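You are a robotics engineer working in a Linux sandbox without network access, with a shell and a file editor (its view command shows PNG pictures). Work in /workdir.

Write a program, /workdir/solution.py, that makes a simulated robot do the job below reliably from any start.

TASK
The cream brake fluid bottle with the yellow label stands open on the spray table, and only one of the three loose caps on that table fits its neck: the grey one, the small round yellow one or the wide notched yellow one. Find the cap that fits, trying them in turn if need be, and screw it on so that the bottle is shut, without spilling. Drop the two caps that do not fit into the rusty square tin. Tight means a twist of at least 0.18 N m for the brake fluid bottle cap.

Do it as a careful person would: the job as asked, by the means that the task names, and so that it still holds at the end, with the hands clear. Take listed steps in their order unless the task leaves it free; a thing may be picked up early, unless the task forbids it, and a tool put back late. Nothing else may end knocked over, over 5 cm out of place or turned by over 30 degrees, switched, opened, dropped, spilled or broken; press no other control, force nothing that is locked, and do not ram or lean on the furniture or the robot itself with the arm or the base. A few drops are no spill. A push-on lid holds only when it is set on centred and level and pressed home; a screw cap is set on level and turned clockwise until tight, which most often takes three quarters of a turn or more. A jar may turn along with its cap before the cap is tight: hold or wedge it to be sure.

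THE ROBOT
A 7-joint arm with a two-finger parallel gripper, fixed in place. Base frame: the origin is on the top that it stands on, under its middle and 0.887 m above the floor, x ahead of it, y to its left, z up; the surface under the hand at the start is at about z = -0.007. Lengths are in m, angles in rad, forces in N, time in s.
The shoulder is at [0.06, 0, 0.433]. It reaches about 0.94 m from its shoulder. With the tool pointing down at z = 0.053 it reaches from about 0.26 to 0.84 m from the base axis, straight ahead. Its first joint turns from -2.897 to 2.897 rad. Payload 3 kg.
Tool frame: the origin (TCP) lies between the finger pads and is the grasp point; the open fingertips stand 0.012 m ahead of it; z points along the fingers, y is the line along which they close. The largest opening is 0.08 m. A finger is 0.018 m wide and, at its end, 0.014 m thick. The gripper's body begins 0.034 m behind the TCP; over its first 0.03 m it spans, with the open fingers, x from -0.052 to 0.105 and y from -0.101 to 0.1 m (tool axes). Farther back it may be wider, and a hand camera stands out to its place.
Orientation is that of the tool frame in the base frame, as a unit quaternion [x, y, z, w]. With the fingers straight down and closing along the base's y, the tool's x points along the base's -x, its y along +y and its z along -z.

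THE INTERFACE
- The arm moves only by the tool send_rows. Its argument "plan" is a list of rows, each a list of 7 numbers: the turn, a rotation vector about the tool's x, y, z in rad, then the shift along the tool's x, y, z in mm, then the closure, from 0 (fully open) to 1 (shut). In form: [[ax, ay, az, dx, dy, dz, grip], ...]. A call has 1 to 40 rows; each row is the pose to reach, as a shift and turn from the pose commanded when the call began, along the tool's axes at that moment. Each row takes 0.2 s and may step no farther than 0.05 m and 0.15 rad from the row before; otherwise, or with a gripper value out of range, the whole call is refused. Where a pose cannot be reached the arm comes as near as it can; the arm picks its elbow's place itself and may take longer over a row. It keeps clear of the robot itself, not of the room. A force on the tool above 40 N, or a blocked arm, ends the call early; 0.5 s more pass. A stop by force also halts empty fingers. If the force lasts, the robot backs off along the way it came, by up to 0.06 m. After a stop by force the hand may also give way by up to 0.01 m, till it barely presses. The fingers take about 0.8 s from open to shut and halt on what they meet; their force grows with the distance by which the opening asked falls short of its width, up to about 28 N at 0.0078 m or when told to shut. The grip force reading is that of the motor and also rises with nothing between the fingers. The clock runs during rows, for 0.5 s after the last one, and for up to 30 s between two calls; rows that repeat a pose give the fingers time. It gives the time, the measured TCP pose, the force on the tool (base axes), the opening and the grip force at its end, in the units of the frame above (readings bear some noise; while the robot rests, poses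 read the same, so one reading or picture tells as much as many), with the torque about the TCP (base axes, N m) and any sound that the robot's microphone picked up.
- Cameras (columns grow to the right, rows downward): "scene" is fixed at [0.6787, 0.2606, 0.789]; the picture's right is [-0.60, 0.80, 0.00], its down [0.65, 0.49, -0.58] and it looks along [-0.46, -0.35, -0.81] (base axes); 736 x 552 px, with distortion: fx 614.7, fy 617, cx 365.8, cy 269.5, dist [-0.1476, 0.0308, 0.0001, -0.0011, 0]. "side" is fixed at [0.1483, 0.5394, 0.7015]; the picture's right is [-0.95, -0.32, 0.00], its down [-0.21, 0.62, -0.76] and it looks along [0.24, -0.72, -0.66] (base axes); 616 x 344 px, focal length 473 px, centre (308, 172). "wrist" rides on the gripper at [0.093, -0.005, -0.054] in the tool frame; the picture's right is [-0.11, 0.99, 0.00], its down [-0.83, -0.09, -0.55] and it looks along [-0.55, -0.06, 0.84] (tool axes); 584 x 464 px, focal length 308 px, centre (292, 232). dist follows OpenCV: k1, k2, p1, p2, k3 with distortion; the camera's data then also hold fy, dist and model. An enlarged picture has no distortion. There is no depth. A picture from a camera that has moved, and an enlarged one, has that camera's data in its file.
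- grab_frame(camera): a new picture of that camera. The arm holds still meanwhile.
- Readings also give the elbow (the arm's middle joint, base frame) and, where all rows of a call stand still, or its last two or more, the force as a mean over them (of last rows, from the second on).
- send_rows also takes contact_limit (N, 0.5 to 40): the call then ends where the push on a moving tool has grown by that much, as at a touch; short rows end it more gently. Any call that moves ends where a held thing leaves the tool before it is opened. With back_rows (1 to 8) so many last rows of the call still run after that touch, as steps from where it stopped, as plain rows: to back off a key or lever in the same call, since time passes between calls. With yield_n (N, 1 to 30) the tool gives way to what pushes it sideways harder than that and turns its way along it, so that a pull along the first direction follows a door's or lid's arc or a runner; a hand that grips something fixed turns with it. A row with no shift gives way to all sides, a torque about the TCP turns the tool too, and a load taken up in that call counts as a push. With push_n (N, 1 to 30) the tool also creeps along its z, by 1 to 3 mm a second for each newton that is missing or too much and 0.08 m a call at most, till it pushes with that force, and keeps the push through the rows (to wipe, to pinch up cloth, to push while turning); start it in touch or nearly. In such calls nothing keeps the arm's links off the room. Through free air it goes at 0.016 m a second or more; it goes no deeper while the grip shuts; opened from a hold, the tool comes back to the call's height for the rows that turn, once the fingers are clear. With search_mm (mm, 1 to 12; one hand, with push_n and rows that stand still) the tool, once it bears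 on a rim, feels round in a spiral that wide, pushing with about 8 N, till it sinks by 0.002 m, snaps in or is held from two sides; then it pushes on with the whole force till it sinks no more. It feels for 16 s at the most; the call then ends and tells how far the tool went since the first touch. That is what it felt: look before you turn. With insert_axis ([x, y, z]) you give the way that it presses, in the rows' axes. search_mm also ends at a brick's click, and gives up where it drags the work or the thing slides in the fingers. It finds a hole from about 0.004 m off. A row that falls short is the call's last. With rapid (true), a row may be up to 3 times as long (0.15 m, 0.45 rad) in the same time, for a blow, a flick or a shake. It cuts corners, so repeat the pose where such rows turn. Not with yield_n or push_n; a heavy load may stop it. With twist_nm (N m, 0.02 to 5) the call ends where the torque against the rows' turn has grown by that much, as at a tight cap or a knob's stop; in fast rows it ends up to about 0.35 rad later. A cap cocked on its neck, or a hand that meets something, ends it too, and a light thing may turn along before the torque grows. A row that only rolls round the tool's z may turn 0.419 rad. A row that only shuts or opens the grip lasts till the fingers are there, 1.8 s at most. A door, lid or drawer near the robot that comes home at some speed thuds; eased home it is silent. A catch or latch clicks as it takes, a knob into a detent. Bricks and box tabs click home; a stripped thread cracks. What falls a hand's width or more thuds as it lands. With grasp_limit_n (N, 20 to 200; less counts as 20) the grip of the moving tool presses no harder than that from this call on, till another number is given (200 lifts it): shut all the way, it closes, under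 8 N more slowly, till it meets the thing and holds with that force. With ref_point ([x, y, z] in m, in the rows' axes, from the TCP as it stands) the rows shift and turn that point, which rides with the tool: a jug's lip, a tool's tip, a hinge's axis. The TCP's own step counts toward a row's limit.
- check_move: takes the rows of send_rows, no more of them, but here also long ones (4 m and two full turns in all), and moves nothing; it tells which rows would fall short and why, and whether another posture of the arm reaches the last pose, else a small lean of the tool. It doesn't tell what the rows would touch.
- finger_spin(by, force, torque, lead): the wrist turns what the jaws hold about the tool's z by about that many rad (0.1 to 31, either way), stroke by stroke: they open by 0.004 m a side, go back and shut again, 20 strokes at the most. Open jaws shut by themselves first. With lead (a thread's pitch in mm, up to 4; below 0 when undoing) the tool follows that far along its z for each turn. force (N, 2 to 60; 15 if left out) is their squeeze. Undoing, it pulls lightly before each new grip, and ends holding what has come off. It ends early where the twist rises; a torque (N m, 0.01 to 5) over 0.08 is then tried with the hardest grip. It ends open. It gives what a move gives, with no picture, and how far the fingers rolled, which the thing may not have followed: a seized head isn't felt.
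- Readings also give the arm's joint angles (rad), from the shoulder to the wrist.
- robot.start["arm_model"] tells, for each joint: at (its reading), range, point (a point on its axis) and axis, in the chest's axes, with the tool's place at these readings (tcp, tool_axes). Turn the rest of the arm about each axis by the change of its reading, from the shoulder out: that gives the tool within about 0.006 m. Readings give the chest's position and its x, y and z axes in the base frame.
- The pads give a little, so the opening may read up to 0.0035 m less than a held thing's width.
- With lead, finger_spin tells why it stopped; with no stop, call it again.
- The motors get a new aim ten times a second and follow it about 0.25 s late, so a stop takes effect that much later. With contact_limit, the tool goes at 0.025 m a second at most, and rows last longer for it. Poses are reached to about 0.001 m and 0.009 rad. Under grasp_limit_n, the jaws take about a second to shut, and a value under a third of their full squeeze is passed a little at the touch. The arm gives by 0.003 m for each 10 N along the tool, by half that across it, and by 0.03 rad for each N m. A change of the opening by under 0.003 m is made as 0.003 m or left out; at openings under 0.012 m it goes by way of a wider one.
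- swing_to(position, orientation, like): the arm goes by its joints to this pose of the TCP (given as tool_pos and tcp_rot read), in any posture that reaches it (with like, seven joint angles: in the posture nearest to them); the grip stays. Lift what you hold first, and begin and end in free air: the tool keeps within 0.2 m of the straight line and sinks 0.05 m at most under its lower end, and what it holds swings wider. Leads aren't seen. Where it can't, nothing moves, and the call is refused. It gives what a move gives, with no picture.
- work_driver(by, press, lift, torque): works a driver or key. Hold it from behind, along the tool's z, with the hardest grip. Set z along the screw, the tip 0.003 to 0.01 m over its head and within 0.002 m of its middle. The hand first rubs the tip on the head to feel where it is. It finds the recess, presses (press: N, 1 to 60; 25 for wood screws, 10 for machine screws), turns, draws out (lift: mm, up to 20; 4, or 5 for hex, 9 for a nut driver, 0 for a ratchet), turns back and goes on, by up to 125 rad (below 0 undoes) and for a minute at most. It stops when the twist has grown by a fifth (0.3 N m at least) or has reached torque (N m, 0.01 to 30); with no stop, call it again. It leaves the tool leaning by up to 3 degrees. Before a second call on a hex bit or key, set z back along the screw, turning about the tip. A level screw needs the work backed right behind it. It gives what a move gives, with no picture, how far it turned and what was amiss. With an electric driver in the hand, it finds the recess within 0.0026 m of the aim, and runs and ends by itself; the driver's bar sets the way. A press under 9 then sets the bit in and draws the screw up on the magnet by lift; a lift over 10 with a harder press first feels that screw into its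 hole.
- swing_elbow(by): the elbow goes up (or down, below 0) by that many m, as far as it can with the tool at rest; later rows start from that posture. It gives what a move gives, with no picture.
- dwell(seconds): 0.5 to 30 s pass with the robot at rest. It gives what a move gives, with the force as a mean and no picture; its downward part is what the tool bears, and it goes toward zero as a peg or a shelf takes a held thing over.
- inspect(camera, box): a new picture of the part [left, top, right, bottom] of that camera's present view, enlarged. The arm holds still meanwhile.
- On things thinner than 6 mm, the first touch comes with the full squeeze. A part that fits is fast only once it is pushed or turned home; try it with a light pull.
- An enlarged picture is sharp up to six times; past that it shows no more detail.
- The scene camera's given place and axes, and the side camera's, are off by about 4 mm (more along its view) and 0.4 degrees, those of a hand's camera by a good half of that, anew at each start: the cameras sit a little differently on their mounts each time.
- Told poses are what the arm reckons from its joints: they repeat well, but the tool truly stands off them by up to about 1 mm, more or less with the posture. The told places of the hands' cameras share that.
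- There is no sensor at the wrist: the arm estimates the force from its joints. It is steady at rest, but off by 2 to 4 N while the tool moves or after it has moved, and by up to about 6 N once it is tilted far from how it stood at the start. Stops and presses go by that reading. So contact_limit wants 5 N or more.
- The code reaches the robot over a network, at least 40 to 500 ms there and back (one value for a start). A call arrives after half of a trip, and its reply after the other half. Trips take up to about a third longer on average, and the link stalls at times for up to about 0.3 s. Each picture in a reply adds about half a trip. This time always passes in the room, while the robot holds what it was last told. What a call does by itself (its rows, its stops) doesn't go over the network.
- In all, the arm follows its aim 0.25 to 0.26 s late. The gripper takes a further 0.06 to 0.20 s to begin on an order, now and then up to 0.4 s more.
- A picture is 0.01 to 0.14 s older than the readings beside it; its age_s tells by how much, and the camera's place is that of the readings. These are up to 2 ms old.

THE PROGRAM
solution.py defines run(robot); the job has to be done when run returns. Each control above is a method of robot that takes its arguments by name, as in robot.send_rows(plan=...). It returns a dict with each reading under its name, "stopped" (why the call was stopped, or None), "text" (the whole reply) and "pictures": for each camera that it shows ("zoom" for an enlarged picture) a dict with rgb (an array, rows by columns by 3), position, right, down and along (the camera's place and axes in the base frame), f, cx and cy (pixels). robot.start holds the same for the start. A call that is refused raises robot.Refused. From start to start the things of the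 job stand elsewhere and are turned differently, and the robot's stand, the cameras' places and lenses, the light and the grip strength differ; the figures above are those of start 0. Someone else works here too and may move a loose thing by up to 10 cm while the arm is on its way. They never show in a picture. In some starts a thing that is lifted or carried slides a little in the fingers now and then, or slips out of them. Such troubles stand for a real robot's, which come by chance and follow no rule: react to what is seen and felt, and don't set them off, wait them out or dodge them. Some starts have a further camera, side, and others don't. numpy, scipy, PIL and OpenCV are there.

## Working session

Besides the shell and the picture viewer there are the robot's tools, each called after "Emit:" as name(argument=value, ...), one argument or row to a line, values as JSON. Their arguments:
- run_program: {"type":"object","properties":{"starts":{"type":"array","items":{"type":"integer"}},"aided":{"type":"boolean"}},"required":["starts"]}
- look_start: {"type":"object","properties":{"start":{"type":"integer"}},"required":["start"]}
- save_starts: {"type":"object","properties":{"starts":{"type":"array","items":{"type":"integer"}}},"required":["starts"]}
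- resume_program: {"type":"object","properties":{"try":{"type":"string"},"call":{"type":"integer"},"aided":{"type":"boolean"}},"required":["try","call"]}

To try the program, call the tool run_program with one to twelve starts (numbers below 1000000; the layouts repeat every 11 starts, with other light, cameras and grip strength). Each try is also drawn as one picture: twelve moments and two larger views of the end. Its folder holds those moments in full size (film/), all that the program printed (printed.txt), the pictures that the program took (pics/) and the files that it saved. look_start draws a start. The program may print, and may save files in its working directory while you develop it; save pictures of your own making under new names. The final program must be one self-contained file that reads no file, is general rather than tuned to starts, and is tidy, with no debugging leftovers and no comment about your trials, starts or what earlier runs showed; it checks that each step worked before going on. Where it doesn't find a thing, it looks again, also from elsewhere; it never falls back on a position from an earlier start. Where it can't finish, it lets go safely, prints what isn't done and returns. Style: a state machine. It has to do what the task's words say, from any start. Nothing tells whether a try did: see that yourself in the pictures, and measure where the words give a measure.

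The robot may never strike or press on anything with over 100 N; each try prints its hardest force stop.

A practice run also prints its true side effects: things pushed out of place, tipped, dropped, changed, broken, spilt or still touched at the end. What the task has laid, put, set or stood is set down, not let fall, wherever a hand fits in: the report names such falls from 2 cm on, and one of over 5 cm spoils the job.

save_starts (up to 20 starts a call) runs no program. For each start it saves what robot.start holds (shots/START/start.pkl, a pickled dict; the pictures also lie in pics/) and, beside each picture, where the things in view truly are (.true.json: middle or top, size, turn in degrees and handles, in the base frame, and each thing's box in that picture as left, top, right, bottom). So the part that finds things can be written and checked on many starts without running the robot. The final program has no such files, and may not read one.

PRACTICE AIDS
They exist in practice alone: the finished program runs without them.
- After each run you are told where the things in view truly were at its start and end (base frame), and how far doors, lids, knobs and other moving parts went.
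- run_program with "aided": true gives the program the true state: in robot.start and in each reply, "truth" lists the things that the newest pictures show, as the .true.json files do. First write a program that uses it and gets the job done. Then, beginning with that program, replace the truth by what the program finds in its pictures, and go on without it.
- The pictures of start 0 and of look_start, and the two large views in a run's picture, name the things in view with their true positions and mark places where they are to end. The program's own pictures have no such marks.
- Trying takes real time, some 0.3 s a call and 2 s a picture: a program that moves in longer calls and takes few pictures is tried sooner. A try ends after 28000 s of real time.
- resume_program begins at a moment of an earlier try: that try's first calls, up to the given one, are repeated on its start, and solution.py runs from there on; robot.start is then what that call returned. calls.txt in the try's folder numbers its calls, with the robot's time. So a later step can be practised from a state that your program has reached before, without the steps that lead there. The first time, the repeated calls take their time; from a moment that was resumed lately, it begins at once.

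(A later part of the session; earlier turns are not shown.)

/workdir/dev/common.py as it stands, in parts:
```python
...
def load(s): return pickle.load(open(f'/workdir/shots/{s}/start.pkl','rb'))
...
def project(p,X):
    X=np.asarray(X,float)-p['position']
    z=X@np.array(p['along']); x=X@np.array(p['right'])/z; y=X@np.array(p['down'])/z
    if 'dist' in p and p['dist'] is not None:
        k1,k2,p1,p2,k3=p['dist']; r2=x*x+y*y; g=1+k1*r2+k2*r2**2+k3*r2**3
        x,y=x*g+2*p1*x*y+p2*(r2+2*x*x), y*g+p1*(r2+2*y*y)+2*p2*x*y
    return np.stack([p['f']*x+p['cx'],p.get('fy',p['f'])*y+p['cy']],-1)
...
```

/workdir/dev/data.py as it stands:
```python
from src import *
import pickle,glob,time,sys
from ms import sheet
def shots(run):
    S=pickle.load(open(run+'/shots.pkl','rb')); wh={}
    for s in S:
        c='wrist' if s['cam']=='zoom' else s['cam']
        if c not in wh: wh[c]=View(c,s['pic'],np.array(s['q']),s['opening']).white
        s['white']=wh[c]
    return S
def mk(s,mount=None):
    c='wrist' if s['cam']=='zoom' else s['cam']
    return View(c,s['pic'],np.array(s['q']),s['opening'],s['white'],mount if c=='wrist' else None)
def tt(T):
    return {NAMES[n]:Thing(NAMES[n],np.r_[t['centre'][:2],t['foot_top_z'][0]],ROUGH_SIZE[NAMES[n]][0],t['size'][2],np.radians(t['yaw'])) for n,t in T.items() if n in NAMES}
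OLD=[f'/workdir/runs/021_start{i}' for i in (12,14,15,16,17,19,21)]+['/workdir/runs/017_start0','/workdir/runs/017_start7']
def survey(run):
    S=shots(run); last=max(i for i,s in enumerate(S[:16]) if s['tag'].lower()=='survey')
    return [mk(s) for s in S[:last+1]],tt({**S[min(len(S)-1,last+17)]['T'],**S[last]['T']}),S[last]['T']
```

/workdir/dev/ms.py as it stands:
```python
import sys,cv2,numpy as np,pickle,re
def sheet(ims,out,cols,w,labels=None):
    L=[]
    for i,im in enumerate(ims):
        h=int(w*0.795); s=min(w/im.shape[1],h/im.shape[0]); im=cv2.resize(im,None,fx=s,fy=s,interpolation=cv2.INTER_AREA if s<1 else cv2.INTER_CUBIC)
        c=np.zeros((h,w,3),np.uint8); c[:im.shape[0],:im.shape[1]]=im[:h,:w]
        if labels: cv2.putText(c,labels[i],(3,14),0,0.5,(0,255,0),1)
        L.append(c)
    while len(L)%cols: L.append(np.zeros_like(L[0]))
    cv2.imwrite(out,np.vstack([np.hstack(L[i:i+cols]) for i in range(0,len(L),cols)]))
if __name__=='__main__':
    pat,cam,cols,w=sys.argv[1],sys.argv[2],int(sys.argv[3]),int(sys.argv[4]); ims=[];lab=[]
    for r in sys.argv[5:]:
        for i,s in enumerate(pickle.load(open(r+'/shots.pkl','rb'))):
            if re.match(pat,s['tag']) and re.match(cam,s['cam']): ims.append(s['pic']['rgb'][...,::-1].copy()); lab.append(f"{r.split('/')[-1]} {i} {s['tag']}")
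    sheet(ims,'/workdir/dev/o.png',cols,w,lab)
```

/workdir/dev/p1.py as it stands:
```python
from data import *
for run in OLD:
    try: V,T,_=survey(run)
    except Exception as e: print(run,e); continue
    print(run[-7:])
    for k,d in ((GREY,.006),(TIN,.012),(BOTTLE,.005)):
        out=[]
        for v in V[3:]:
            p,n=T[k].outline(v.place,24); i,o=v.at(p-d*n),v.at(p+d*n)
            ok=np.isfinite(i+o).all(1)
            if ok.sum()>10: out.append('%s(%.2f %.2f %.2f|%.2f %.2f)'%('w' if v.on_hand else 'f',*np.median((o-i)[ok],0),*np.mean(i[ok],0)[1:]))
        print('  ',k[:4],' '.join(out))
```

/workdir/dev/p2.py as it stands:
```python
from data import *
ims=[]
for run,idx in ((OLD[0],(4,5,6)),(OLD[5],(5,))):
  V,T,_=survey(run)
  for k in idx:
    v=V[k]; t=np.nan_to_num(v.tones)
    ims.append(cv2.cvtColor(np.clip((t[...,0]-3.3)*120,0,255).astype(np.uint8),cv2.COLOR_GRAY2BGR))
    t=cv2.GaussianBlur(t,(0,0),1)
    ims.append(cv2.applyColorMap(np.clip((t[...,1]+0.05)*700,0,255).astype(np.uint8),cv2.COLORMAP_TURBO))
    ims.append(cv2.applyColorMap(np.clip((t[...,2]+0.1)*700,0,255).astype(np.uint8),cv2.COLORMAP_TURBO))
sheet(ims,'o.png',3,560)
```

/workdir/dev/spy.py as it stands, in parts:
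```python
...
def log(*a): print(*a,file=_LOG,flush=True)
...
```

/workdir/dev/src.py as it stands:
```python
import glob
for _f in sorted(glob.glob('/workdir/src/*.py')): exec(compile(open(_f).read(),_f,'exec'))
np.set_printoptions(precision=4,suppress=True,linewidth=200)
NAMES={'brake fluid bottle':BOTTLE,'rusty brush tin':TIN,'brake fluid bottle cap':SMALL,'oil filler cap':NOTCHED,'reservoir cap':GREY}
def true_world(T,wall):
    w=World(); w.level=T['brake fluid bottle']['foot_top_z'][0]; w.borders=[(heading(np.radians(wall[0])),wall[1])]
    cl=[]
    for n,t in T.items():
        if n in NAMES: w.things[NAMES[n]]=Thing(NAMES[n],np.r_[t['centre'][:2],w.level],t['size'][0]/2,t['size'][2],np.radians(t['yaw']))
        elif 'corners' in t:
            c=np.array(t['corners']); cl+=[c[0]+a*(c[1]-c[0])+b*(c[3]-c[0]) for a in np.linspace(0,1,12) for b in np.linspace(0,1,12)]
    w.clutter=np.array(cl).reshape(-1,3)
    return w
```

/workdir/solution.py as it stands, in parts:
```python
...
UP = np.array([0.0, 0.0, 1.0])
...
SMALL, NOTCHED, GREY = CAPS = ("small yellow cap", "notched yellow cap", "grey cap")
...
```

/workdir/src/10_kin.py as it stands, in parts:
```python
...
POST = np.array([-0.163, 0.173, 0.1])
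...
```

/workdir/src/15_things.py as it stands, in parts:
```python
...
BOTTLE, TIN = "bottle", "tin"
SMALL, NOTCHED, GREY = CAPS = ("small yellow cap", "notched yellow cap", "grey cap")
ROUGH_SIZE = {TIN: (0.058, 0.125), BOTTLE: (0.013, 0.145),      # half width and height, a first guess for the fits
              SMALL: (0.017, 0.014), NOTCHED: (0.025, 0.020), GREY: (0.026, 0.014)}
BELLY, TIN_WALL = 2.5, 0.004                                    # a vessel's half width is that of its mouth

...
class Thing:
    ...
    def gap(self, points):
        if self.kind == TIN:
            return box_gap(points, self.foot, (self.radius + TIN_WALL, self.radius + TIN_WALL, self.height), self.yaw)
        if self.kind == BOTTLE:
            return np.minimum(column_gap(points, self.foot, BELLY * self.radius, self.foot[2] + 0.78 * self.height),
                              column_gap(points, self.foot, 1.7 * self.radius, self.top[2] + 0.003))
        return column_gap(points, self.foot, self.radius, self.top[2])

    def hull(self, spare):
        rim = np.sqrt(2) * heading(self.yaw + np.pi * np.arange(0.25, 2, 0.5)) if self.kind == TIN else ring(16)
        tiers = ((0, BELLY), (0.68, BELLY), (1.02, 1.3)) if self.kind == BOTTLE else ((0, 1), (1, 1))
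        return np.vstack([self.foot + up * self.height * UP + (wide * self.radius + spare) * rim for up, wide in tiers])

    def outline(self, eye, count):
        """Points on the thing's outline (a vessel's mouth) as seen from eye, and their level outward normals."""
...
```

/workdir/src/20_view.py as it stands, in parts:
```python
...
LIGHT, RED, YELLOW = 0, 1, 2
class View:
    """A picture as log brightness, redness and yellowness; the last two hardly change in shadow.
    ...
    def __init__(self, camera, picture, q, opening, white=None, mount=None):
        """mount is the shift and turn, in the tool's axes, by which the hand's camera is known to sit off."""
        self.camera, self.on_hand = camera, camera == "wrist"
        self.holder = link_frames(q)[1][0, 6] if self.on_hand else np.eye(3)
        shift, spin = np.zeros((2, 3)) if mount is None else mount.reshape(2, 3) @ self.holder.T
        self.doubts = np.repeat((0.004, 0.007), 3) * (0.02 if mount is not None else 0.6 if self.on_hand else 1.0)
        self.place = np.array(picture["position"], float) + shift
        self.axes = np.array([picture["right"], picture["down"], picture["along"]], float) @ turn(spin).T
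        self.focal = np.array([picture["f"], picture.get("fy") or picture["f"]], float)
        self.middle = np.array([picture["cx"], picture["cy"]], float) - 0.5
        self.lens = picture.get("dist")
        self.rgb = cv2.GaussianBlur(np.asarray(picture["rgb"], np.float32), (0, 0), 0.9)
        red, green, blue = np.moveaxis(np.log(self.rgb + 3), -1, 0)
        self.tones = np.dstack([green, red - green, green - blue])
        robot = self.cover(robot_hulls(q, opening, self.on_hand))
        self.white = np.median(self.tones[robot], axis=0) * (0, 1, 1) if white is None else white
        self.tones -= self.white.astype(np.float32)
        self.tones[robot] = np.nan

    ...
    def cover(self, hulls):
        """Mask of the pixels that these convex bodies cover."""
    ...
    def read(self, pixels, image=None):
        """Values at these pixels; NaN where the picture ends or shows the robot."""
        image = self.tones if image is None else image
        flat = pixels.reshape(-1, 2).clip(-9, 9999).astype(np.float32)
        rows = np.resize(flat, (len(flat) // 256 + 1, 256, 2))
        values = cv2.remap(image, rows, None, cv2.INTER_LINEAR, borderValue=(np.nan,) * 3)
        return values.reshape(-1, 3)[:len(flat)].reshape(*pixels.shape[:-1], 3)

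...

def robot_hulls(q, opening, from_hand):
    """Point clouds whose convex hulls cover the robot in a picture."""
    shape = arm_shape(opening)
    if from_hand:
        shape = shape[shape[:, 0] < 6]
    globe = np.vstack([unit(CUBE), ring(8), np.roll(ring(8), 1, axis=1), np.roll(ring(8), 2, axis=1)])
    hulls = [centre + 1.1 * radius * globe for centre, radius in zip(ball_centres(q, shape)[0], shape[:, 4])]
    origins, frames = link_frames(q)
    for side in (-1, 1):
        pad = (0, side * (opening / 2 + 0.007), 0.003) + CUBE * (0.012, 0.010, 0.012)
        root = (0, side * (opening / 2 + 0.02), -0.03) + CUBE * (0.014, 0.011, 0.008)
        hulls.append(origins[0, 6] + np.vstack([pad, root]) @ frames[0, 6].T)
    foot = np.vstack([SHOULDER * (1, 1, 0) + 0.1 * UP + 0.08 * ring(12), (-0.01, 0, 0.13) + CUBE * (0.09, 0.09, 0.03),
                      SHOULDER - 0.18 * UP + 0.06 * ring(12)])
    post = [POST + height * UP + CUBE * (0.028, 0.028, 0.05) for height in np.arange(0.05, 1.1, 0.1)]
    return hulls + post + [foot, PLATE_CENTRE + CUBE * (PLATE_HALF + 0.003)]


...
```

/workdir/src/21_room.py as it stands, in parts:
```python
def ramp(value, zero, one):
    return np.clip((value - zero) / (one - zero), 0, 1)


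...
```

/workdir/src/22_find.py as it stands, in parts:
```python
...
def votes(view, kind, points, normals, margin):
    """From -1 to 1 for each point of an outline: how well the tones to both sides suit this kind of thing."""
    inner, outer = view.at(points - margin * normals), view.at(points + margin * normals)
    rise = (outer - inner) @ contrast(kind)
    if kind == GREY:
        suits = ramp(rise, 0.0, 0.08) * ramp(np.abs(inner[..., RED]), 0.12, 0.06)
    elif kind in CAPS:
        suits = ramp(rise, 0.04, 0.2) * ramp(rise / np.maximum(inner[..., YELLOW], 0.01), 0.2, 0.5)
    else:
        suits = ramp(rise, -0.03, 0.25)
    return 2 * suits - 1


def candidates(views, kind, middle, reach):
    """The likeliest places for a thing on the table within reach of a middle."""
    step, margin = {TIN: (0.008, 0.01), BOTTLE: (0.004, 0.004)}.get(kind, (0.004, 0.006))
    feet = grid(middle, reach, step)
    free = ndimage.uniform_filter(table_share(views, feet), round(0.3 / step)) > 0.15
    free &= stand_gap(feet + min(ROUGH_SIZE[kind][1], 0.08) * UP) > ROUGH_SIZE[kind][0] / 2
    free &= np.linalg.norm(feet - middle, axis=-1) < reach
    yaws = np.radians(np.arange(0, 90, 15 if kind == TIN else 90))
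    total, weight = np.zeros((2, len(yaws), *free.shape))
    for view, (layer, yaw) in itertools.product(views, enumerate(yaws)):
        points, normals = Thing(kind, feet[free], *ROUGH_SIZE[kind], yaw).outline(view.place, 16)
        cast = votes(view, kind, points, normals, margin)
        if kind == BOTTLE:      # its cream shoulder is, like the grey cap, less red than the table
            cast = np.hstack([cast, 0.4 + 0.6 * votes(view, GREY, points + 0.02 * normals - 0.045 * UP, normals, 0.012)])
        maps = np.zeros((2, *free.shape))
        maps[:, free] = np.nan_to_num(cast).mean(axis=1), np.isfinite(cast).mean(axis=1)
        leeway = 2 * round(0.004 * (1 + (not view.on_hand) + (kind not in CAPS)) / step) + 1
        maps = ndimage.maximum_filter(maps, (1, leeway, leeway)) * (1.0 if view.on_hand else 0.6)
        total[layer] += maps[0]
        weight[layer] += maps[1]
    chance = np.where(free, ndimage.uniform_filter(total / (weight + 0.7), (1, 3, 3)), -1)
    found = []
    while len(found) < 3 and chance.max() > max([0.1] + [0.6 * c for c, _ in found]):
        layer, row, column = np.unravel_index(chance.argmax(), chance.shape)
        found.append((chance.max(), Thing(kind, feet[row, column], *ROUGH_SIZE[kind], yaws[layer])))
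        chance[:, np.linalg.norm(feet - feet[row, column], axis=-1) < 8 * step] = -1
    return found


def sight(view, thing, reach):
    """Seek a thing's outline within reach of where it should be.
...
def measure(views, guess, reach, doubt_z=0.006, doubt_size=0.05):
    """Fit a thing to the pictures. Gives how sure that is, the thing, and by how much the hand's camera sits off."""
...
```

```bash
cd /workdir && python3 - <<'E'
s=open('src/15_things.py').read()
s=s.replace("TIN: (0.058, 0.125), BOTTLE: (0.013, 0.145)","TIN: (0.060, 0.125), BOTTLE: (0.011, 0.145)").replace("NOTCHED: (0.025,","NOTCHED: (0.024,").replace("= 2.5, 0.004","= 2.9, 0.003").replace("1.7 * self.radius","2 * self.radius").replace("(1.02, 1.3)","(1.02, 1.5)")
open('src/15_things.py','w').write(s)
s=open('src/22_find.py').read()
s=s.replace("suits = ramp(rise, -0.03, 0.25)","suits = ramp(rise, -0.03, 0.25) * (ramp(inner[..., RED], -0.02, 0.05) if kind == TIN else 1)")
s=s.replace("free &= np.linalg.norm(feet - middle, axis=-1) < reach","free &= (np.linalg.norm(feet - middle, axis=-1) < reach) & (feet[..., 0] > POST[0])")
open('src/22_find.py','w').write(s)
E
cat > dev/p4.py <<'E'
from data import *
np.set_printoptions(precision=2)
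for run in OLD[1:]:
    S=shots(run); print(run[-7:])
    Z=[s for s in S if s['tag']=='neck' and s['cam']=='zoom']; T=tt(Z[-1]['T'])
    g=T[BOTTLE]
    for sub in ([0,1,2,3,4],[0,1,3],[1,3,4],[0,1,2],[0,1]):
        s,b,m=measure([mk(Z[i]) for i in sub],g,0.007); print('  neck',sub,'%.1f'%s,1000*(b.top-g.top),'%.2f'%(1000*b.radius),1000*m,measure.info[:2] if len(sub)==5 else '')
        if len(sub)==5: M,B=m,b
    z=[s for s in S if s['tag']=='seat0' and s['cam']=='zoom'][0]
    s,b,m=measure([mk(z,M)],Thing(BOTTLE,B.top-1e-4*UP,B.radius,1e-4),0.003,1e-5,1e-4); print('  seat0 %.1f'%s,1000*(b.top-B.top))
    H=[s for s in S if s['tag'] in('hover '+SMALL,'low '+SMALL)]; c0=tt(H[0]['T'])[SMALL]
    s,c,m=measure([mk(h,M) for h in H],c0,0.005); print('  cap %.1f'%s,1000*(c.measures-c0.measures)[:5],measure.info[:2])
    for z in S:
        if z['cam']=='zoom' and (SMALL in z['tag'] or z['tag']=='peck'):
            p=np.array(z['place']); g=Thing(SMALL,p-0.0145*UP,c.radius,c.height)
            if z['tag'].startswith('gripped'): print('     expect',1000*((c.foot-p)@Rotation.from_quat(z['rot']).as_matrix()))
            s,h,m=measure([mk(z,M)],g,0.004,0.005,1e-4); print('     ',z['tag'][:6],'%.2f'%s,1000*((h.foot-p)@Rotation.from_quat(z['rot']).as_matrix()),end='')
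    print()
E
cd dev && python3 p4.py
```

```text
start14
  neck [0, 1, 2, 3, 4] 3.6 [-0.84 -0.21  0.41] 11.37 [-2.8   1.66 -0.36  0.17 -1.76 -0.59] (array([1.  , 1.  , 0.51, 0.53, 0.91], dtype=float32), array([0.97, 0.86, 1.  , 0.97, 0.82]))
  neck [0, 1, 3] 2.4 [-0.79 -0.24 -0.01] 11.38 [-2.82  1.99 -0.    2.99 -1.73 -0.54] 
  neck [1, 3, 4] 2.1 [-0.79 -0.24 -0.32] 11.42 [-2.53  1.52 -0.05 -2.19 -1.77 -0.38] 
  neck [0, 1, 2] 2.4 [-0.68 -0.34 -0.07] 11.37 [-2.72  1.83  0.02  2.81 -1.96 -0.5 ] 
  neck [0, 1] 1.9 [-0.77 -4.18  0.28] 11.33 [ 0.1   0.01 -0.01  2.78 -0.06 -0.04] 
  seat0 0.5 [-0.27  0.15 -0.  ]
  cap 1.0 [ 0.33 -0.82 -0.18 -0.28 -0.15] (array([0.72, 0.61], dtype=float32), array([0.74, 0.78]))
     expect [-0.37 -1.33 14.68]
      grippe 0.14 [-0.65 -0.25 15.01]      lifted 0.00 [ 0.06 -0.01 14.5 ]      up sma 0.00 [-0.08 -0.03 14.5 ]      over2  0.00 [-0.08 -0.03 14.5 ]      peck 0.22 [-0.78 -0.06 14.96]
start15
  neck [0, 1, 2, 3, 4] 4.5 [-0.19 -0.6  -3.61] 11.34 [ 1.94 -0.28  0.53  0.54  2.51  0.18] (array([1.  , 0.96, 1.  , 0.89, 0.9 ], dtype=float32), array([0.88, 0.91, 0.94, 1.  , 1.  ]))
  neck [0, 1, 3] 2.6 [-0.12 -0.58 -3.55] 11.41 [ 2.45 -0.59 -0.12 -1.99  2.59  0.17] 
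  neck [1, 3, 4] 2.7 [-0.09 -0.56 -2.32] 11.30 [ 1.67 -0.35 -0.17  0.82  1.3   0.11] 
  neck [0, 1, 2] 2.7 [-0.02 -0.64 -3.55] 11.42 [ 2.52 -0.47 -0.13 -1.93  2.46  0.14] 
  neck [0, 1] 1.8 [-1.71 -3.06 -3.66] 11.45 [-0.01 -0.   -0.17 -2.19  1.08 -0.  ] 
  seat0 0.7 [ 0.09 -0.14  0.  ]
  cap 1.7 [ 0.11 -0.36 -3.54 -0.47 -0.31] (array([1.  , 0.91], dtype=float32), array([1.  , 0.81]))
     expect [ 0.54 -0.24 18.34]
      grippe 0.30 [ 0.5   0.11 18.4 ]      lifted 0.00 [ 0.05  0.04 14.5 ]      up sma 0.33 [ 0.13 -0.25 18.97]      over2  0.32 [ 0.29  0.04 18.56]      peck 0.31 [ 0.85  0.3  18.22]
start16
  neck [0, 1, 2, 3, 4] 4.0 [-0.03  0.14  2.4 ] 11.38 [-0.66 -1.45  0.25  4.43 -0.79  0.45] (array([0.88, 0.87, 0.63, 0.75, 0.88], dtype=float32), array([0.96, 1.  , 1.  , 1.  , 1.  ]))
  neck [0, 1, 3] 2.4 [-0.08  0.13  2.5 ] 11.38 [-0.75 -1.49  0.19  4.21 -0.68  0.46] 
  neck [1, 3, 4] 2.5 [-0.08  0.15  2.36] 11.37 [-0.76 -1.58  0.17  3.41  0.2   0.42] 
  neck [0, 1, 2] 2.3 [0.04 0.13 2.47] 11.38 [-0.52 -1.5   0.18  4.2  -1.08  0.44] 
  neck [0, 1] 1.7 [ 0.91 -1.41  2.55] 11.36 [ 0.17 -0.02  0.2   3.93 -0.57  0.05] 
  seat0 0.7 [ 0.15 -0.09  0.  ]
  cap 1.6 [ 0.03  0.46  2.38 -0.37 -0.16] (array([1.  , 0.79], dtype=float32), array([1. , 0.8]))
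     expect [ 0.25  0.86 12.02]
      grippe 0.17 [ 0.31 -0.07 12.02]      lifted 0.15 [ 0.36  0.12 12.61]      up sma 0.13 [-0.7   0.32 12.86]      over2  0.20 [ 0.37 -0.09 13.12]      peck 0.20 [ 0.09  0.1  13.41]
start17
  neck [0, 1, 2, 3, 4] 4.3 [ 0.43 -0.03  1.85] 11.30 [ 1.61  2.19  0.05  1.13  1.05 -0.18] (array([1.  , 1.  , 1.  , 0.66, 0.78], dtype=float32), array([0.97, 1.  , 0.92, 1.  , 1.  ]))
  neck [0, 1, 3] 2.7 [ 0.42 -0.13  1.62] 11.31 [ 1.76  1.94  0.12 -1.31  1.18 -0.5 ] 
  neck [1, 3, 4] 2.4 [ 0.43 -0.13  2.06] 11.27 [ 1.42  2.4   0.1   3.69  0.87 -0.55] 
  neck [0, 1, 2] 2.9 [ 0.42 -0.09  1.61] 11.31 [ 1.78  1.9   0.13 -1.37  0.98 -0.49] 
  neck [0, 1] 2.0 [-0.33  2.55  1.49] 11.34 [ 0.06  0.    0.15 -1.42  0.01  0.02] 
  seat0 0.9 [0.02 0.17 0.  ]
  cap 0.4 [-4.99 10.17 -8.1  -1.01 -0.55] (array([0.8], dtype=float32), array([0.54]))
     expect [-11.02   0.71  22.46]
      grippe 0.00 [-0.05  0.03 14.5 ]      lifted 0.00 [ 0.02 -0.02 14.5 ]      up sma 0.00 [ 0.09 -0.02 14.5 ]      over2  0.05 [ 0.49  0.04 13.82]      peck 0.19 [ 4.11 -0.55 10.68]
start19
  neck [0, 1, 2, 3, 4] 3.9 [ 0.71  0.42 -0.02] 11.33 [ 0.36  0.73 -0.47  1.19 -0.61 -0.23] (array([1.  , 0.45, 1.  , 0.93, 1.  ], dtype=float32), array([0.92, 0.77, 1.  , 0.65, 1.  ]))
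  neck [0, 1, 3] 1.9 [ 0.73  0.34 -0.06] 11.29 [ 0.02  0.68  0.01  0.32 -0.59 -0.2 ] 
  neck [1, 3, 4] 1.9 [ 0.55  0.33 -0.3 ] 11.35 [ 0.3   0.97 -0.03  2.17 -0.06 -0.27] 
  neck [0, 1, 2] 2.3 [ 0.79  0.3  -0.14] 11.29 [ 0.15  0.69 -0.03  0.01 -0.96 -0.2 ] 
  neck [0, 1] 1.2 [-0.12  0.35 -0.11] 11.30 [-0.01  0.01  0.02  1.18 -1.25 -0.  ] 
  seat0 1.0 [-0.04  0.17 -0.  ]
  cap 1.8 [ 0.2  -0.51  0.27 -0.27 -0.5 ] (array([1.  , 0.88], dtype=float32), array([1.  , 0.85]))
     expect [-0.22 -0.65 14.33]
      grippe 0.21 [-0.48 -0.17 14.41]      lifted 0.20 [-0.33  0.04 14.21]      up sma 0.08 [ 0.01 -0.02 14.43]      over2  0.20 [-0.55 -0.48 14.24]      peck 0.19 [-0.56 -0.04 14.67]      peck 0.22 [-0.47  0.11 14.58]
start21
  neck [0, 1, 2, 3, 4] 4.1 [ 0.17  0.58 -0.68] 11.37 [ 1.04  0.13 -0.79  1.06  2.17  0.18] (array([1.  , 1.  , 0.34, 0.99, 0.96], dtype=float32), array([0.9 , 0.93, 1.  , 1.  , 1.  ]))
  neck [0, 1, 3] 2.8 [ 0.2   0.6  -1.35] 11.40 [ 1.12  0.35 -0.17  2.62  1.89  0.01] 
  neck [1, 3, 4] 2.9 [ 0.21  0.62 -1.42] 11.39 [ 1.1   0.2  -0.09  1.02  1.92 -0.02] 
  neck [0, 1, 2] 2.0 [ 0.05  0.75 -1.43] 11.39 [ 1.17  0.22 -0.19  2.91  1.42  0.03] 
  neck [0, 1] 1.8 [-1.37  0.61 -1.51] 11.42 [ 0.02 -0.01 -0.21  2.87  0.46  0.07] 
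  seat0 0.7 [-0.14 -0.15  0.  ]
  cap 1.7 [-0.05 -0.42 -0.65 -0.1  -0.51] (array([1.  , 0.86], dtype=float32), array([1.  , 0.78]))
     expect [ 0.14  0.37 15.14]
      grippe 0.18 [ 0.06  0.06 15.27]      lifted 0.21 [-0.49  0.14 15.56]      up sma 0.24 [ 0.26 -0.18 15.47]      over2  0.23 [ 0.09 -0.14 15.42]      peck 0.22 [-0.5  -0.08 15.36]
_start0
  neck [0, 1, 2, 3, 4] 3.2 [-0.72  0.34  0.09] 11.31 [ 0.87  1.96 -0.4  -0.81  2.72 -0.65] (array([0.58, 0.48, 0.41, 1.  , 0.96], dtype=float32), array([0.96, 0.9 , 1.  , 0.92, 0.96]))
  neck [0, 1, 3] 2.1 [-0.71  0.17 -0.88] 11.34 [ 1.3   2.27 -0.09  1.75  3.07 -0.75] 
  neck [1, 3, 4] 2.3 [-0.7   0.14 -0.16] 11.31 [ 0.86  2.    0.01 -1.53  1.54 -0.59] 
  neck [0, 1, 2] 1.6 [-0.47  0.21 -0.91] 11.36 [ 1.18  2.13 -0.08  1.89  2.97 -0.71] 
  neck [0, 1] 1.2 [ 2.29  0.56 -1.3 ] 11.40 [ 0.14  0.07 -0.08  2.69  1.24 -0.08] 
  seat0 1.0 [-0.14  0.24  0.  ]
  cap 0.5 [ 1.49  1.27 -3.05 -0.22 -0.33] (array([0.71], dtype=float32), array([0.77]))
     expect [-2.11  0.44 17.46]
      grippe 0.00 [ 0.01 -0.03 14.5 ]      lifted 0.00 [ 0.01 -0.03 14.5 ]      up sma 0.00 [ 0.1   0.06 14.5 ]      over2  0.17 [-0.26  0.19 14.18]      peck 0.09 [-0.28  0.02 14.6 ]
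_start7
  neck [0, 1, 2, 3, 4] 4.3 [ 0.31  0.32 -0.07] 11.42 [-0.84  3.46  0.75  0.2   0.88 -0.95] (array([1.  , 0.96, 0.76, 0.97, 0.97], dtype=float32), array([0.9 , 0.86, 1.  , 0.83, 1.  ]))
  neck [0, 1, 3] 2.5 [0.27 0.37 0.62] 11.43 [-0.85  3.47  0.05  0.67  0.79 -0.87] 
  neck [1, 3, 4] 2.6 [0.28 0.38 0.41] 11.43 [-0.78  3.26  0.06 -1.66  1.15 -0.84] 
  neck [0, 1, 2] 2.6 [0.39 0.28 0.58] 11.43 [-0.62  3.55  0.02  0.86  0.51 -0.89] 
  neck [0, 1] 1.7 [1.89 3.63 0.57] 11.43 [-0.    0.03  0.04  1.07  0.34  0.01] 
  seat0 0.8 [-0.3   0.11  0.  ]
  cap 1.7 [-0.06 -0.   -0.02 -0.28 -0.24] (array([1.  , 0.88], dtype=float32), array([0.97, 0.79]))
     expect [-0.34  0.56 14.52]
      grippe 0.22 [-0.48  0.24 14.75]      lifted 0.18 [-0.92 -0.01 15.45]      up sma 0.22 [-0.66  0.14 15.15]      over2  0.22 [-0.08  0.22 15.05]      peck 0.22 [-0.03  0.22 14.59]
```

```bash
cd /workdir/dev && cat >> data.py <<'E'
def draw(v,things=(),edges=None,gain=1.6):
    im=np.clip(v.rgb[...,::-1]*gain,0,255).astype(np.uint8).copy(); m=np.isnan(v.tones[...,0]); im[m]=(im[m]*0.7+(60,0,0)).astype(np.uint8)
    for t in things:
        for p in v.project(t.outline(v.place,96)[0]): cv2.circle(im,tuple(np.round(p).astype(int).tolist()),1,(0,255,0),-1)
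    if edges is not None:
        for p in v.project(edges[np.isfinite(edges[:,0])]): cv2.circle(im,tuple(np.round(p).astype(int).tolist()),1,(0,0,255),-1)
    return im
E
cat > p5.py <<'E'
from data import *
ims=[]
for run in (OLD[4],OLD[7],OLD[1]):
    S=shots(run)
    for s in S:
        if s['tag'] in ('hover '+SMALL,'low '+SMALL,'gripped '+SMALL):
            v=mk(s); c=tt(s['T'])[SMALL]; ims.append(draw(v,[c],sight(v,c,0.006)[1]))
            if s['cam']=='zoom': print(v.rgb.shape,v.focal)
sheet(ims,'o.png',4,480)
from common import load
for i in range(60):
    s=load(i); p=s['pictures']['wrist']; v=View('wrist',p,np.array(s['joint angles']),0.08); R=Rotation.from_quat(s['tcp_rot']).as_matrix()
    print(np.round(v.project(np.array(s['tool_pos'])+np.array([[0.017,0,0.0145],[0,0,0.0145],[0,0,0],[-0.017,0,0]])@R.T)[:,1]-p['rgb'].shape[0]).astype(int),end=' ')
E
python3 p5.py
```

```text
(464, 584, 3) [749. 749.]
(464, 584, 3) [805.2 805.2]
(464, 584, 3) [728.8 728.8]
[-151 -117  -76  -48] [-178 -140  -95  -66] [-140 -108  -66  -39] [-152 -116  -73  -43] [-175 -139  -98  -69] [-151 -114  -71  -40] [-184 -151 -112  -86] [-149 -110  -66  -33] [-178 -148 -113  -88] [-189 -158 -123  -97] [-137 -102  -60  -30] [-139 -101  -56  -24] [-146 -112  -71  -42] [-145 -109  -66  -37] [-181 -147 -109  -82] [-179 -146 -107  -81] [-194 -163 -127 -103] [-196 -162 -123  -97] [-152 -120  -80  -53] [-133  -99  -56  -27] [-157 -120  -79  -49] [-197 -165 -128 -102] [-148 -113  -71  -42] [-162 -133  -95  -72] [-174 -139 -100  -72] [-180 -149 -111  -86] [-184 -150 -111  -84] [-170 -140 -105  -81] [-148 -115  -73  -46] [-151 -117  -75  -47] [-147 -114  -75  -47] [-183 -152 -116  -92] [-192 -159 -122  -95] [-167 -131  -88  -60] [-159 -123  -78  -49] [-142 -106  -61  -31] [-137 -101  -58  -27]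 [-154 -121  -82  -54] [-173 -137  -97  -68] [-134  -95  -50  -16] [-160 -129  -91  -66] [-161 -125  -82  -52] [-147 -109  -63  -32] [-166 -137 -102  -78] [-131  -94  -47  -16] [-148 -116  -76  -50] [-143 -111  -72  -45] [-152 -116  -72  -43] [-141 -106  -62  -33] [-179 -151 -118  -96] [-149 -112  -67  -37] [-132  -95  -51  -20] [-167 -137  -99  -76] [-162 -130  -92  -65] [-138 -103  -59  -29] [-136 -102  -58  -30] [-154 -123  -86  -60] [-133  -96  -49  -18] [-139 -106  -65  -38] [-159 -127  -89  -63] 
```

View /workdir/dev/o.png

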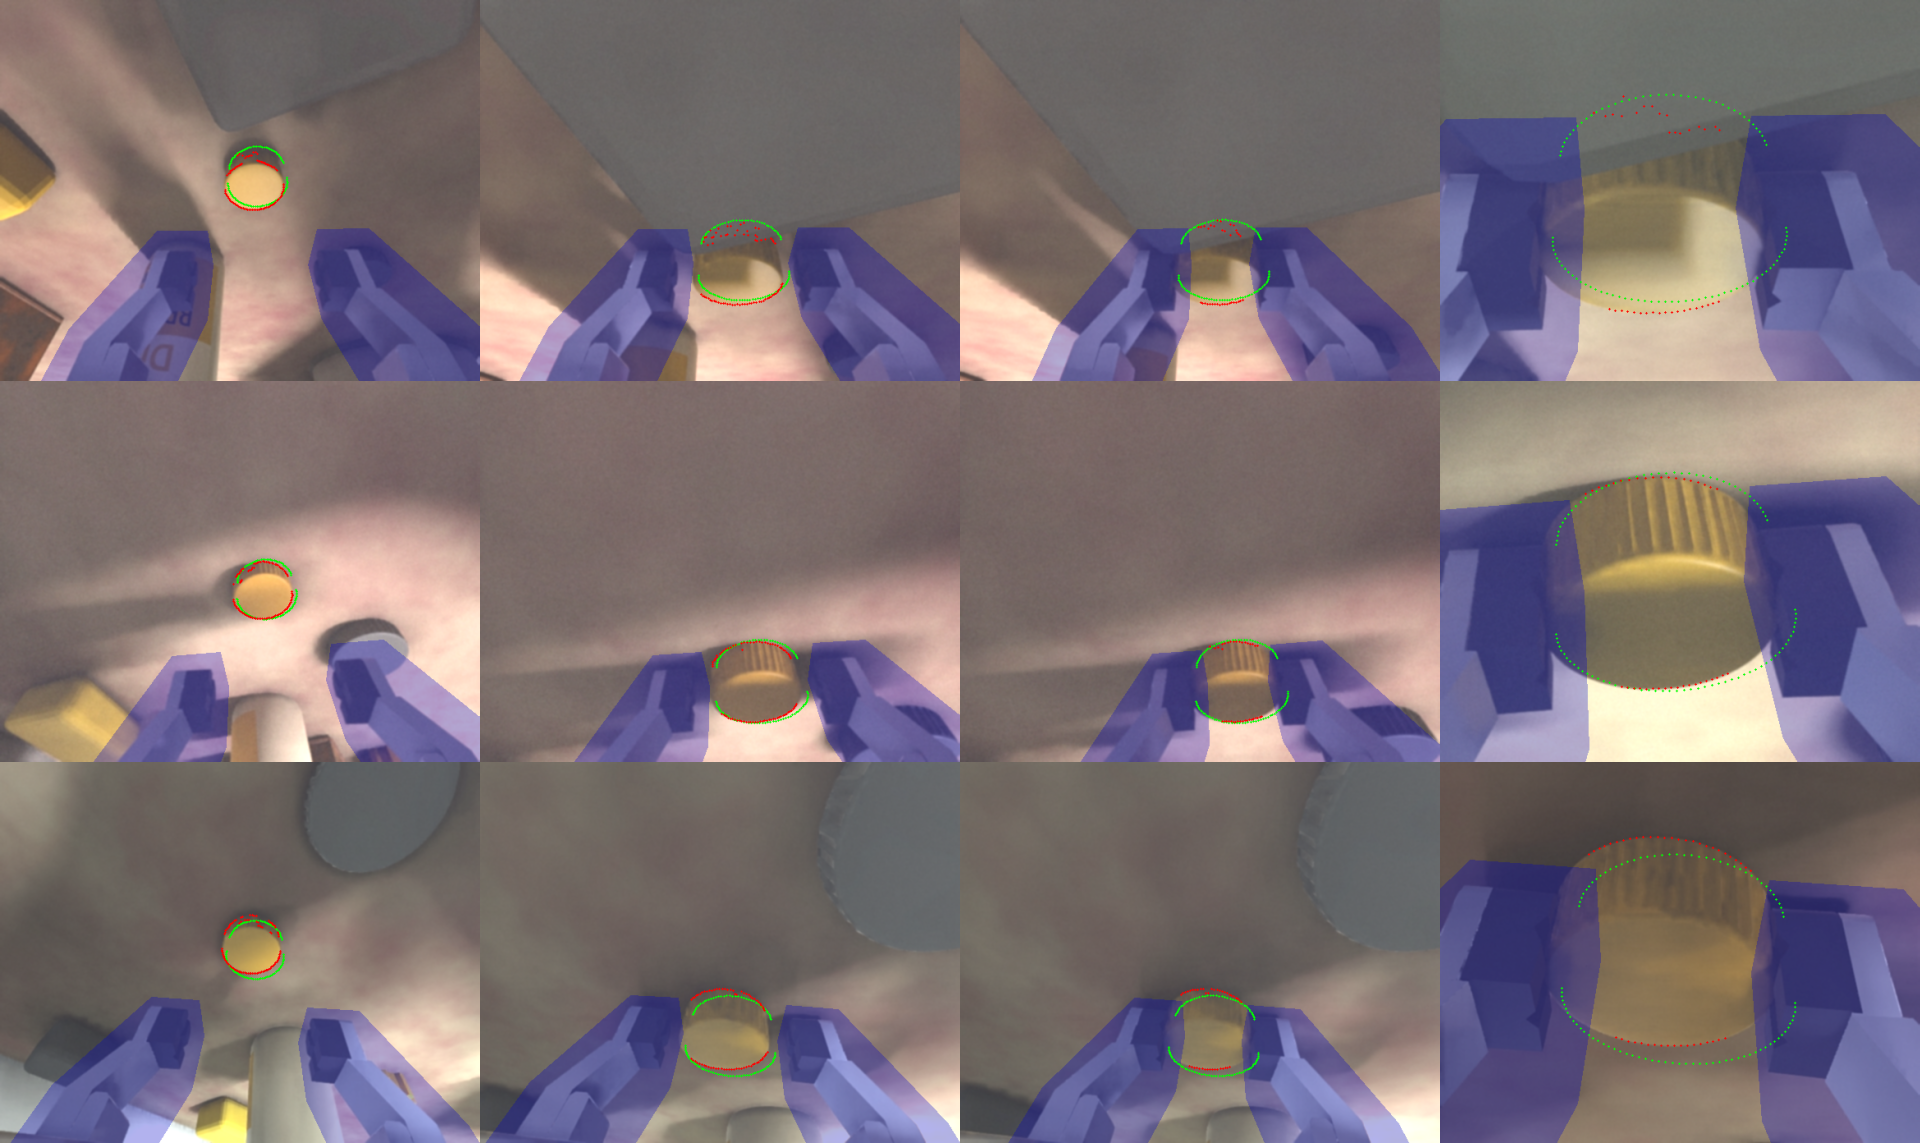

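```bash
cd /workdir/dev && cat > p6.py <<'E'
from data import *
for run in OLD[1:]:
    S=shots(run); out=[]
    for cam in ('wrist','zoom','scene','side'):
        P=np.array([np.percentile(cv2.GaussianBlur(s['pic']['rgb'].astype(np.float32),(0,0),0.9).reshape(-1,3),0.1,axis=0) for s in S if s['cam']==cam])
        out.append('%s %s min %s max %.0f'%(cam,P[0].round().astype(int),P.min(0).round().astype(int),P[:,1].max()))
    print(run[-7:],' | '.join(out))
E
python3 p6.py
```

```text
start14 wrist [41 40 41] min [37 36 35] max 51 | zoom [49 48 43] min [38 36 36] max 49 | scene [44 40 37] min [43 40 37] max 40 | side [41 42 37] min [40 42 37] max 42
start15 wrist [44 42 43] min [32 32 32] max 48 | zoom [45 47 46] min [38 38 37] max 47 | scene [47 47 45] min [47 47 45] max 47 | side [42 43 42] min [42 43 42] max 44
start16 wrist [54 55 55] min [44 44 46] max 62 | zoom [58 56 53] min [50 49 45] max 59 | scene [51 46 42] min [51 46 42] max 47 | side [56 46 44] min [56 46 44] max 47
start17 wrist [49 45 45] min [42 39 37] max 48 | zoom [55 54 52] min [46 46 44] max 54 | scene [50 50 49] min [50 50 49] max 51 | side [45 44 44] min [44 43 43] max 44
start19 wrist [51 52 48] min [40 42 40] max 54 | zoom [51 51 52] min [46 46 48] max 54 | scene [45 44 44] min [45 44 44] max 49 | side [45 45 42] min [44 45 42] max 46
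start21 wrist [47 49 48] min [35 38 38] max 50 | zoom [51 55 48] min [39 42 38] max 55 | scene [47 50 45] min [46 49 45] max 50 | side [44 44 41] min [44 44 40] max 45
_start0 wrist [46 42 44] min [42 38 39] max 52 | zoom [48 46 44] min [43 42 42] max 54 | scene [44 43 43] min [37 38 39] max 43 | side [48 44 43] min [45 42 42] max 44
_start7 wrist [50 46 44] min [37 35 35] max 53 | zoom [45 42 41] min [45 42 39] max 47 | scene [56 52 52] min [55 51 51] max 52 | side [48 48 47] min [47 46 44] max 48
```

```bash
cd /workdir && python3 - <<'E'
s=open('src/20_view.py').read()
s=s.replace("        red, green, blue = np.moveaxis(np.log(self.rgb + 3), -1, 0)\n","""        haze = 0.65 * np.minimum(np.percentile(self.rgb[::3, ::3], 0.1, axis=(0, 1)), 60)
        red, green, blue = np.moveaxis(np.log(np.maximum(self.rgb - haze.astype(np.float32), 5)), -1, 0)
""")
s=s.replace("robot = self.cover(robot_hulls(q, opening, self.on_hand))","robot = self.cover(robot_hulls(q, opening, self.on_hand, 0.003 if mount is None else 0.0))")
s=s.replace("def robot_hulls(q, opening, from_hand):","def robot_hulls(q, opening, from_hand, spare):")
s=s.replace("CUBE * (0.012, 0.010, 0.012)","CUBE * np.add((0.0095, 0.007, 0.0105), spare)").replace("CUBE * (0.014, 0.011, 0.008)","CUBE * np.add((0.012, 0.009, 0.006), spare)")
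open('src/20_view.py','w').write(s)
E
cd dev; sed -i 's/(t\[...,0\]-3.3)\*120/(t[...,0]-2.5)*85/; s/(t\[...,1\]+0.05)\*700/(t[...,1]+0.1)*500/; s/(t\[...,2\]+0.1)\*700/(t[...,2]+0.1)*500/' p2.py; python3 p1.py | grep -v tin | cut -c1-170 | head -21; cat > p7.py <<'E'
from data import *
ims=[]
for run,tags in ((OLD[4],['hover '+SMALL]),(OLD[5],['high '+GREY,'hover '+GREY]),(OLD[2],['hover '+GREY])):
  for s in shots(run):
   if s['tag'] in tags and s['cam']=='wrist':
    v=mk(s); t=np.nan_to_num(v.tones)
    ims.append(cv2.cvtColor(np.clip((t[...,0]-2.5)*85,0,255).astype(np.uint8),cv2.COLOR_GRAY2BGR))
    ims.append(cv2.applyColorMap(np.clip((t[...,1]+0.1)*500,0,255).astype(np.uint8),cv2.COLORMAP_TURBO))
    ims.append(cv2.applyColorMap(np.clip((t[...,2]+0.1)*250,0,255).astype(np.uint8),cv2.COLORMAP_TURBO))
sheet(ims,'o.png',3,450)
E
python3 p7.py
```

```text
start12
   grey w(0.13 0.16 0.12|-0.01 0.01) w(0.05 0.17 0.13|-0.01 0.01) f(0.31 0.08 0.08|0.06 0.04) f(0.25 0.10 0.04|0.03 0.08)
   bott w(1.69 0.11 0.14|-0.05 0.05) w(1.22 0.06 0.00|0.02 0.13) f(-0.43 0.06 0.04|0.04 0.15) f(0.17 0.06 -0.02|0.04 0.23)
start14
   grey w(-0.13 0.12 0.11|-0.06 -0.06) w(-0.01 0.11 0.12|-0.01 -0.04) w(0.06 0.12 0.11|0.02 -0.06) f(0.05 0.07 0.05|0.03 0.00) f(-0.02 0.08 0.10|0.04 -0.04)
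   bott w(1.18 0.05 0.05|-0.00 0.08) w(1.07 0.01 0.05|0.04 0.05) f(0.12 0.09 -0.00|0.06 0.10) f(0.48 0.03 0.03|0.04 0.13)
start15
   grey w(0.63 0.11 0.13|0.03 0.01) w(0.04 0.11 0.13|0.03 -0.02) w(0.04 0.14 0.12|0.03 -0.06) f(0.01 0.08 0.07|0.01 -0.01) f(0.24 0.09 0.10|0.05 -0.03)
   bott w(0.77 0.12 0.43|0.04 0.15) w(1.41 0.05 0.13|0.01 0.03) w(1.09 0.12 -0.01|0.05 0.13) f(0.55 0.05 -0.04|0.01 0.16) f(0.78 0.04 -0.02|0.05 0.12)
start16
   grey w(0.14 0.14 0.10|0.01 -0.03) w(0.04 0.07 0.06|0.17 0.11) f(0.22 0.03 0.03|0.16 0.11)
   bott w(1.43 0.02 0.12|0.02 0.00) w(0.30 0.02 0.01|0.02 0.12) f(0.08 0.03 -0.03|0.11 0.33)
start17
   grey w(0.27 0.18 0.07|0.03 -0.06) w(0.13 0.15 0.08|0.06 -0.08) f(0.26 0.05 0.04|0.07 -0.03) f(0.31 0.14 0.04|0.04 -0.03)
   bott w(0.98 0.03 0.02|0.02 0.07) f(0.06 -0.00 -0.01|0.04 0.14) f(0.16 0.12 -0.02|0.05 0.09)
start19
   grey w(0.10 0.14 0.05|-0.00 0.02) w(-0.03 0.12 0.03|-0.00 0.00) f(0.17 0.11 0.11|0.03 -0.08) f(0.07 0.13 0.04|0.00 -0.02)
   bott w(0.77 0.06 0.08|0.01 0.12) w(1.31 0.04 -0.01|0.02 0.13) f(0.19 0.05 -0.05|0.01 0.17) f(0.68 0.03 -0.08|0.04 0.22)
start21
   grey w(-0.08 0.22 0.12|-0.01 -0.04) f(0.14 0.15 0.06|0.03 0.06) f(0.30 0.18 0.09|0.00 0.01)
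   bott w(0.60 0.08 0.05|0.06 0.06) w(1.44 0.01 0.09|0.04 0.01) f(-0.04 0.04 0.01|0.06 0.16) f(0.68 0.09 -0.02|0.02 0.15)
```

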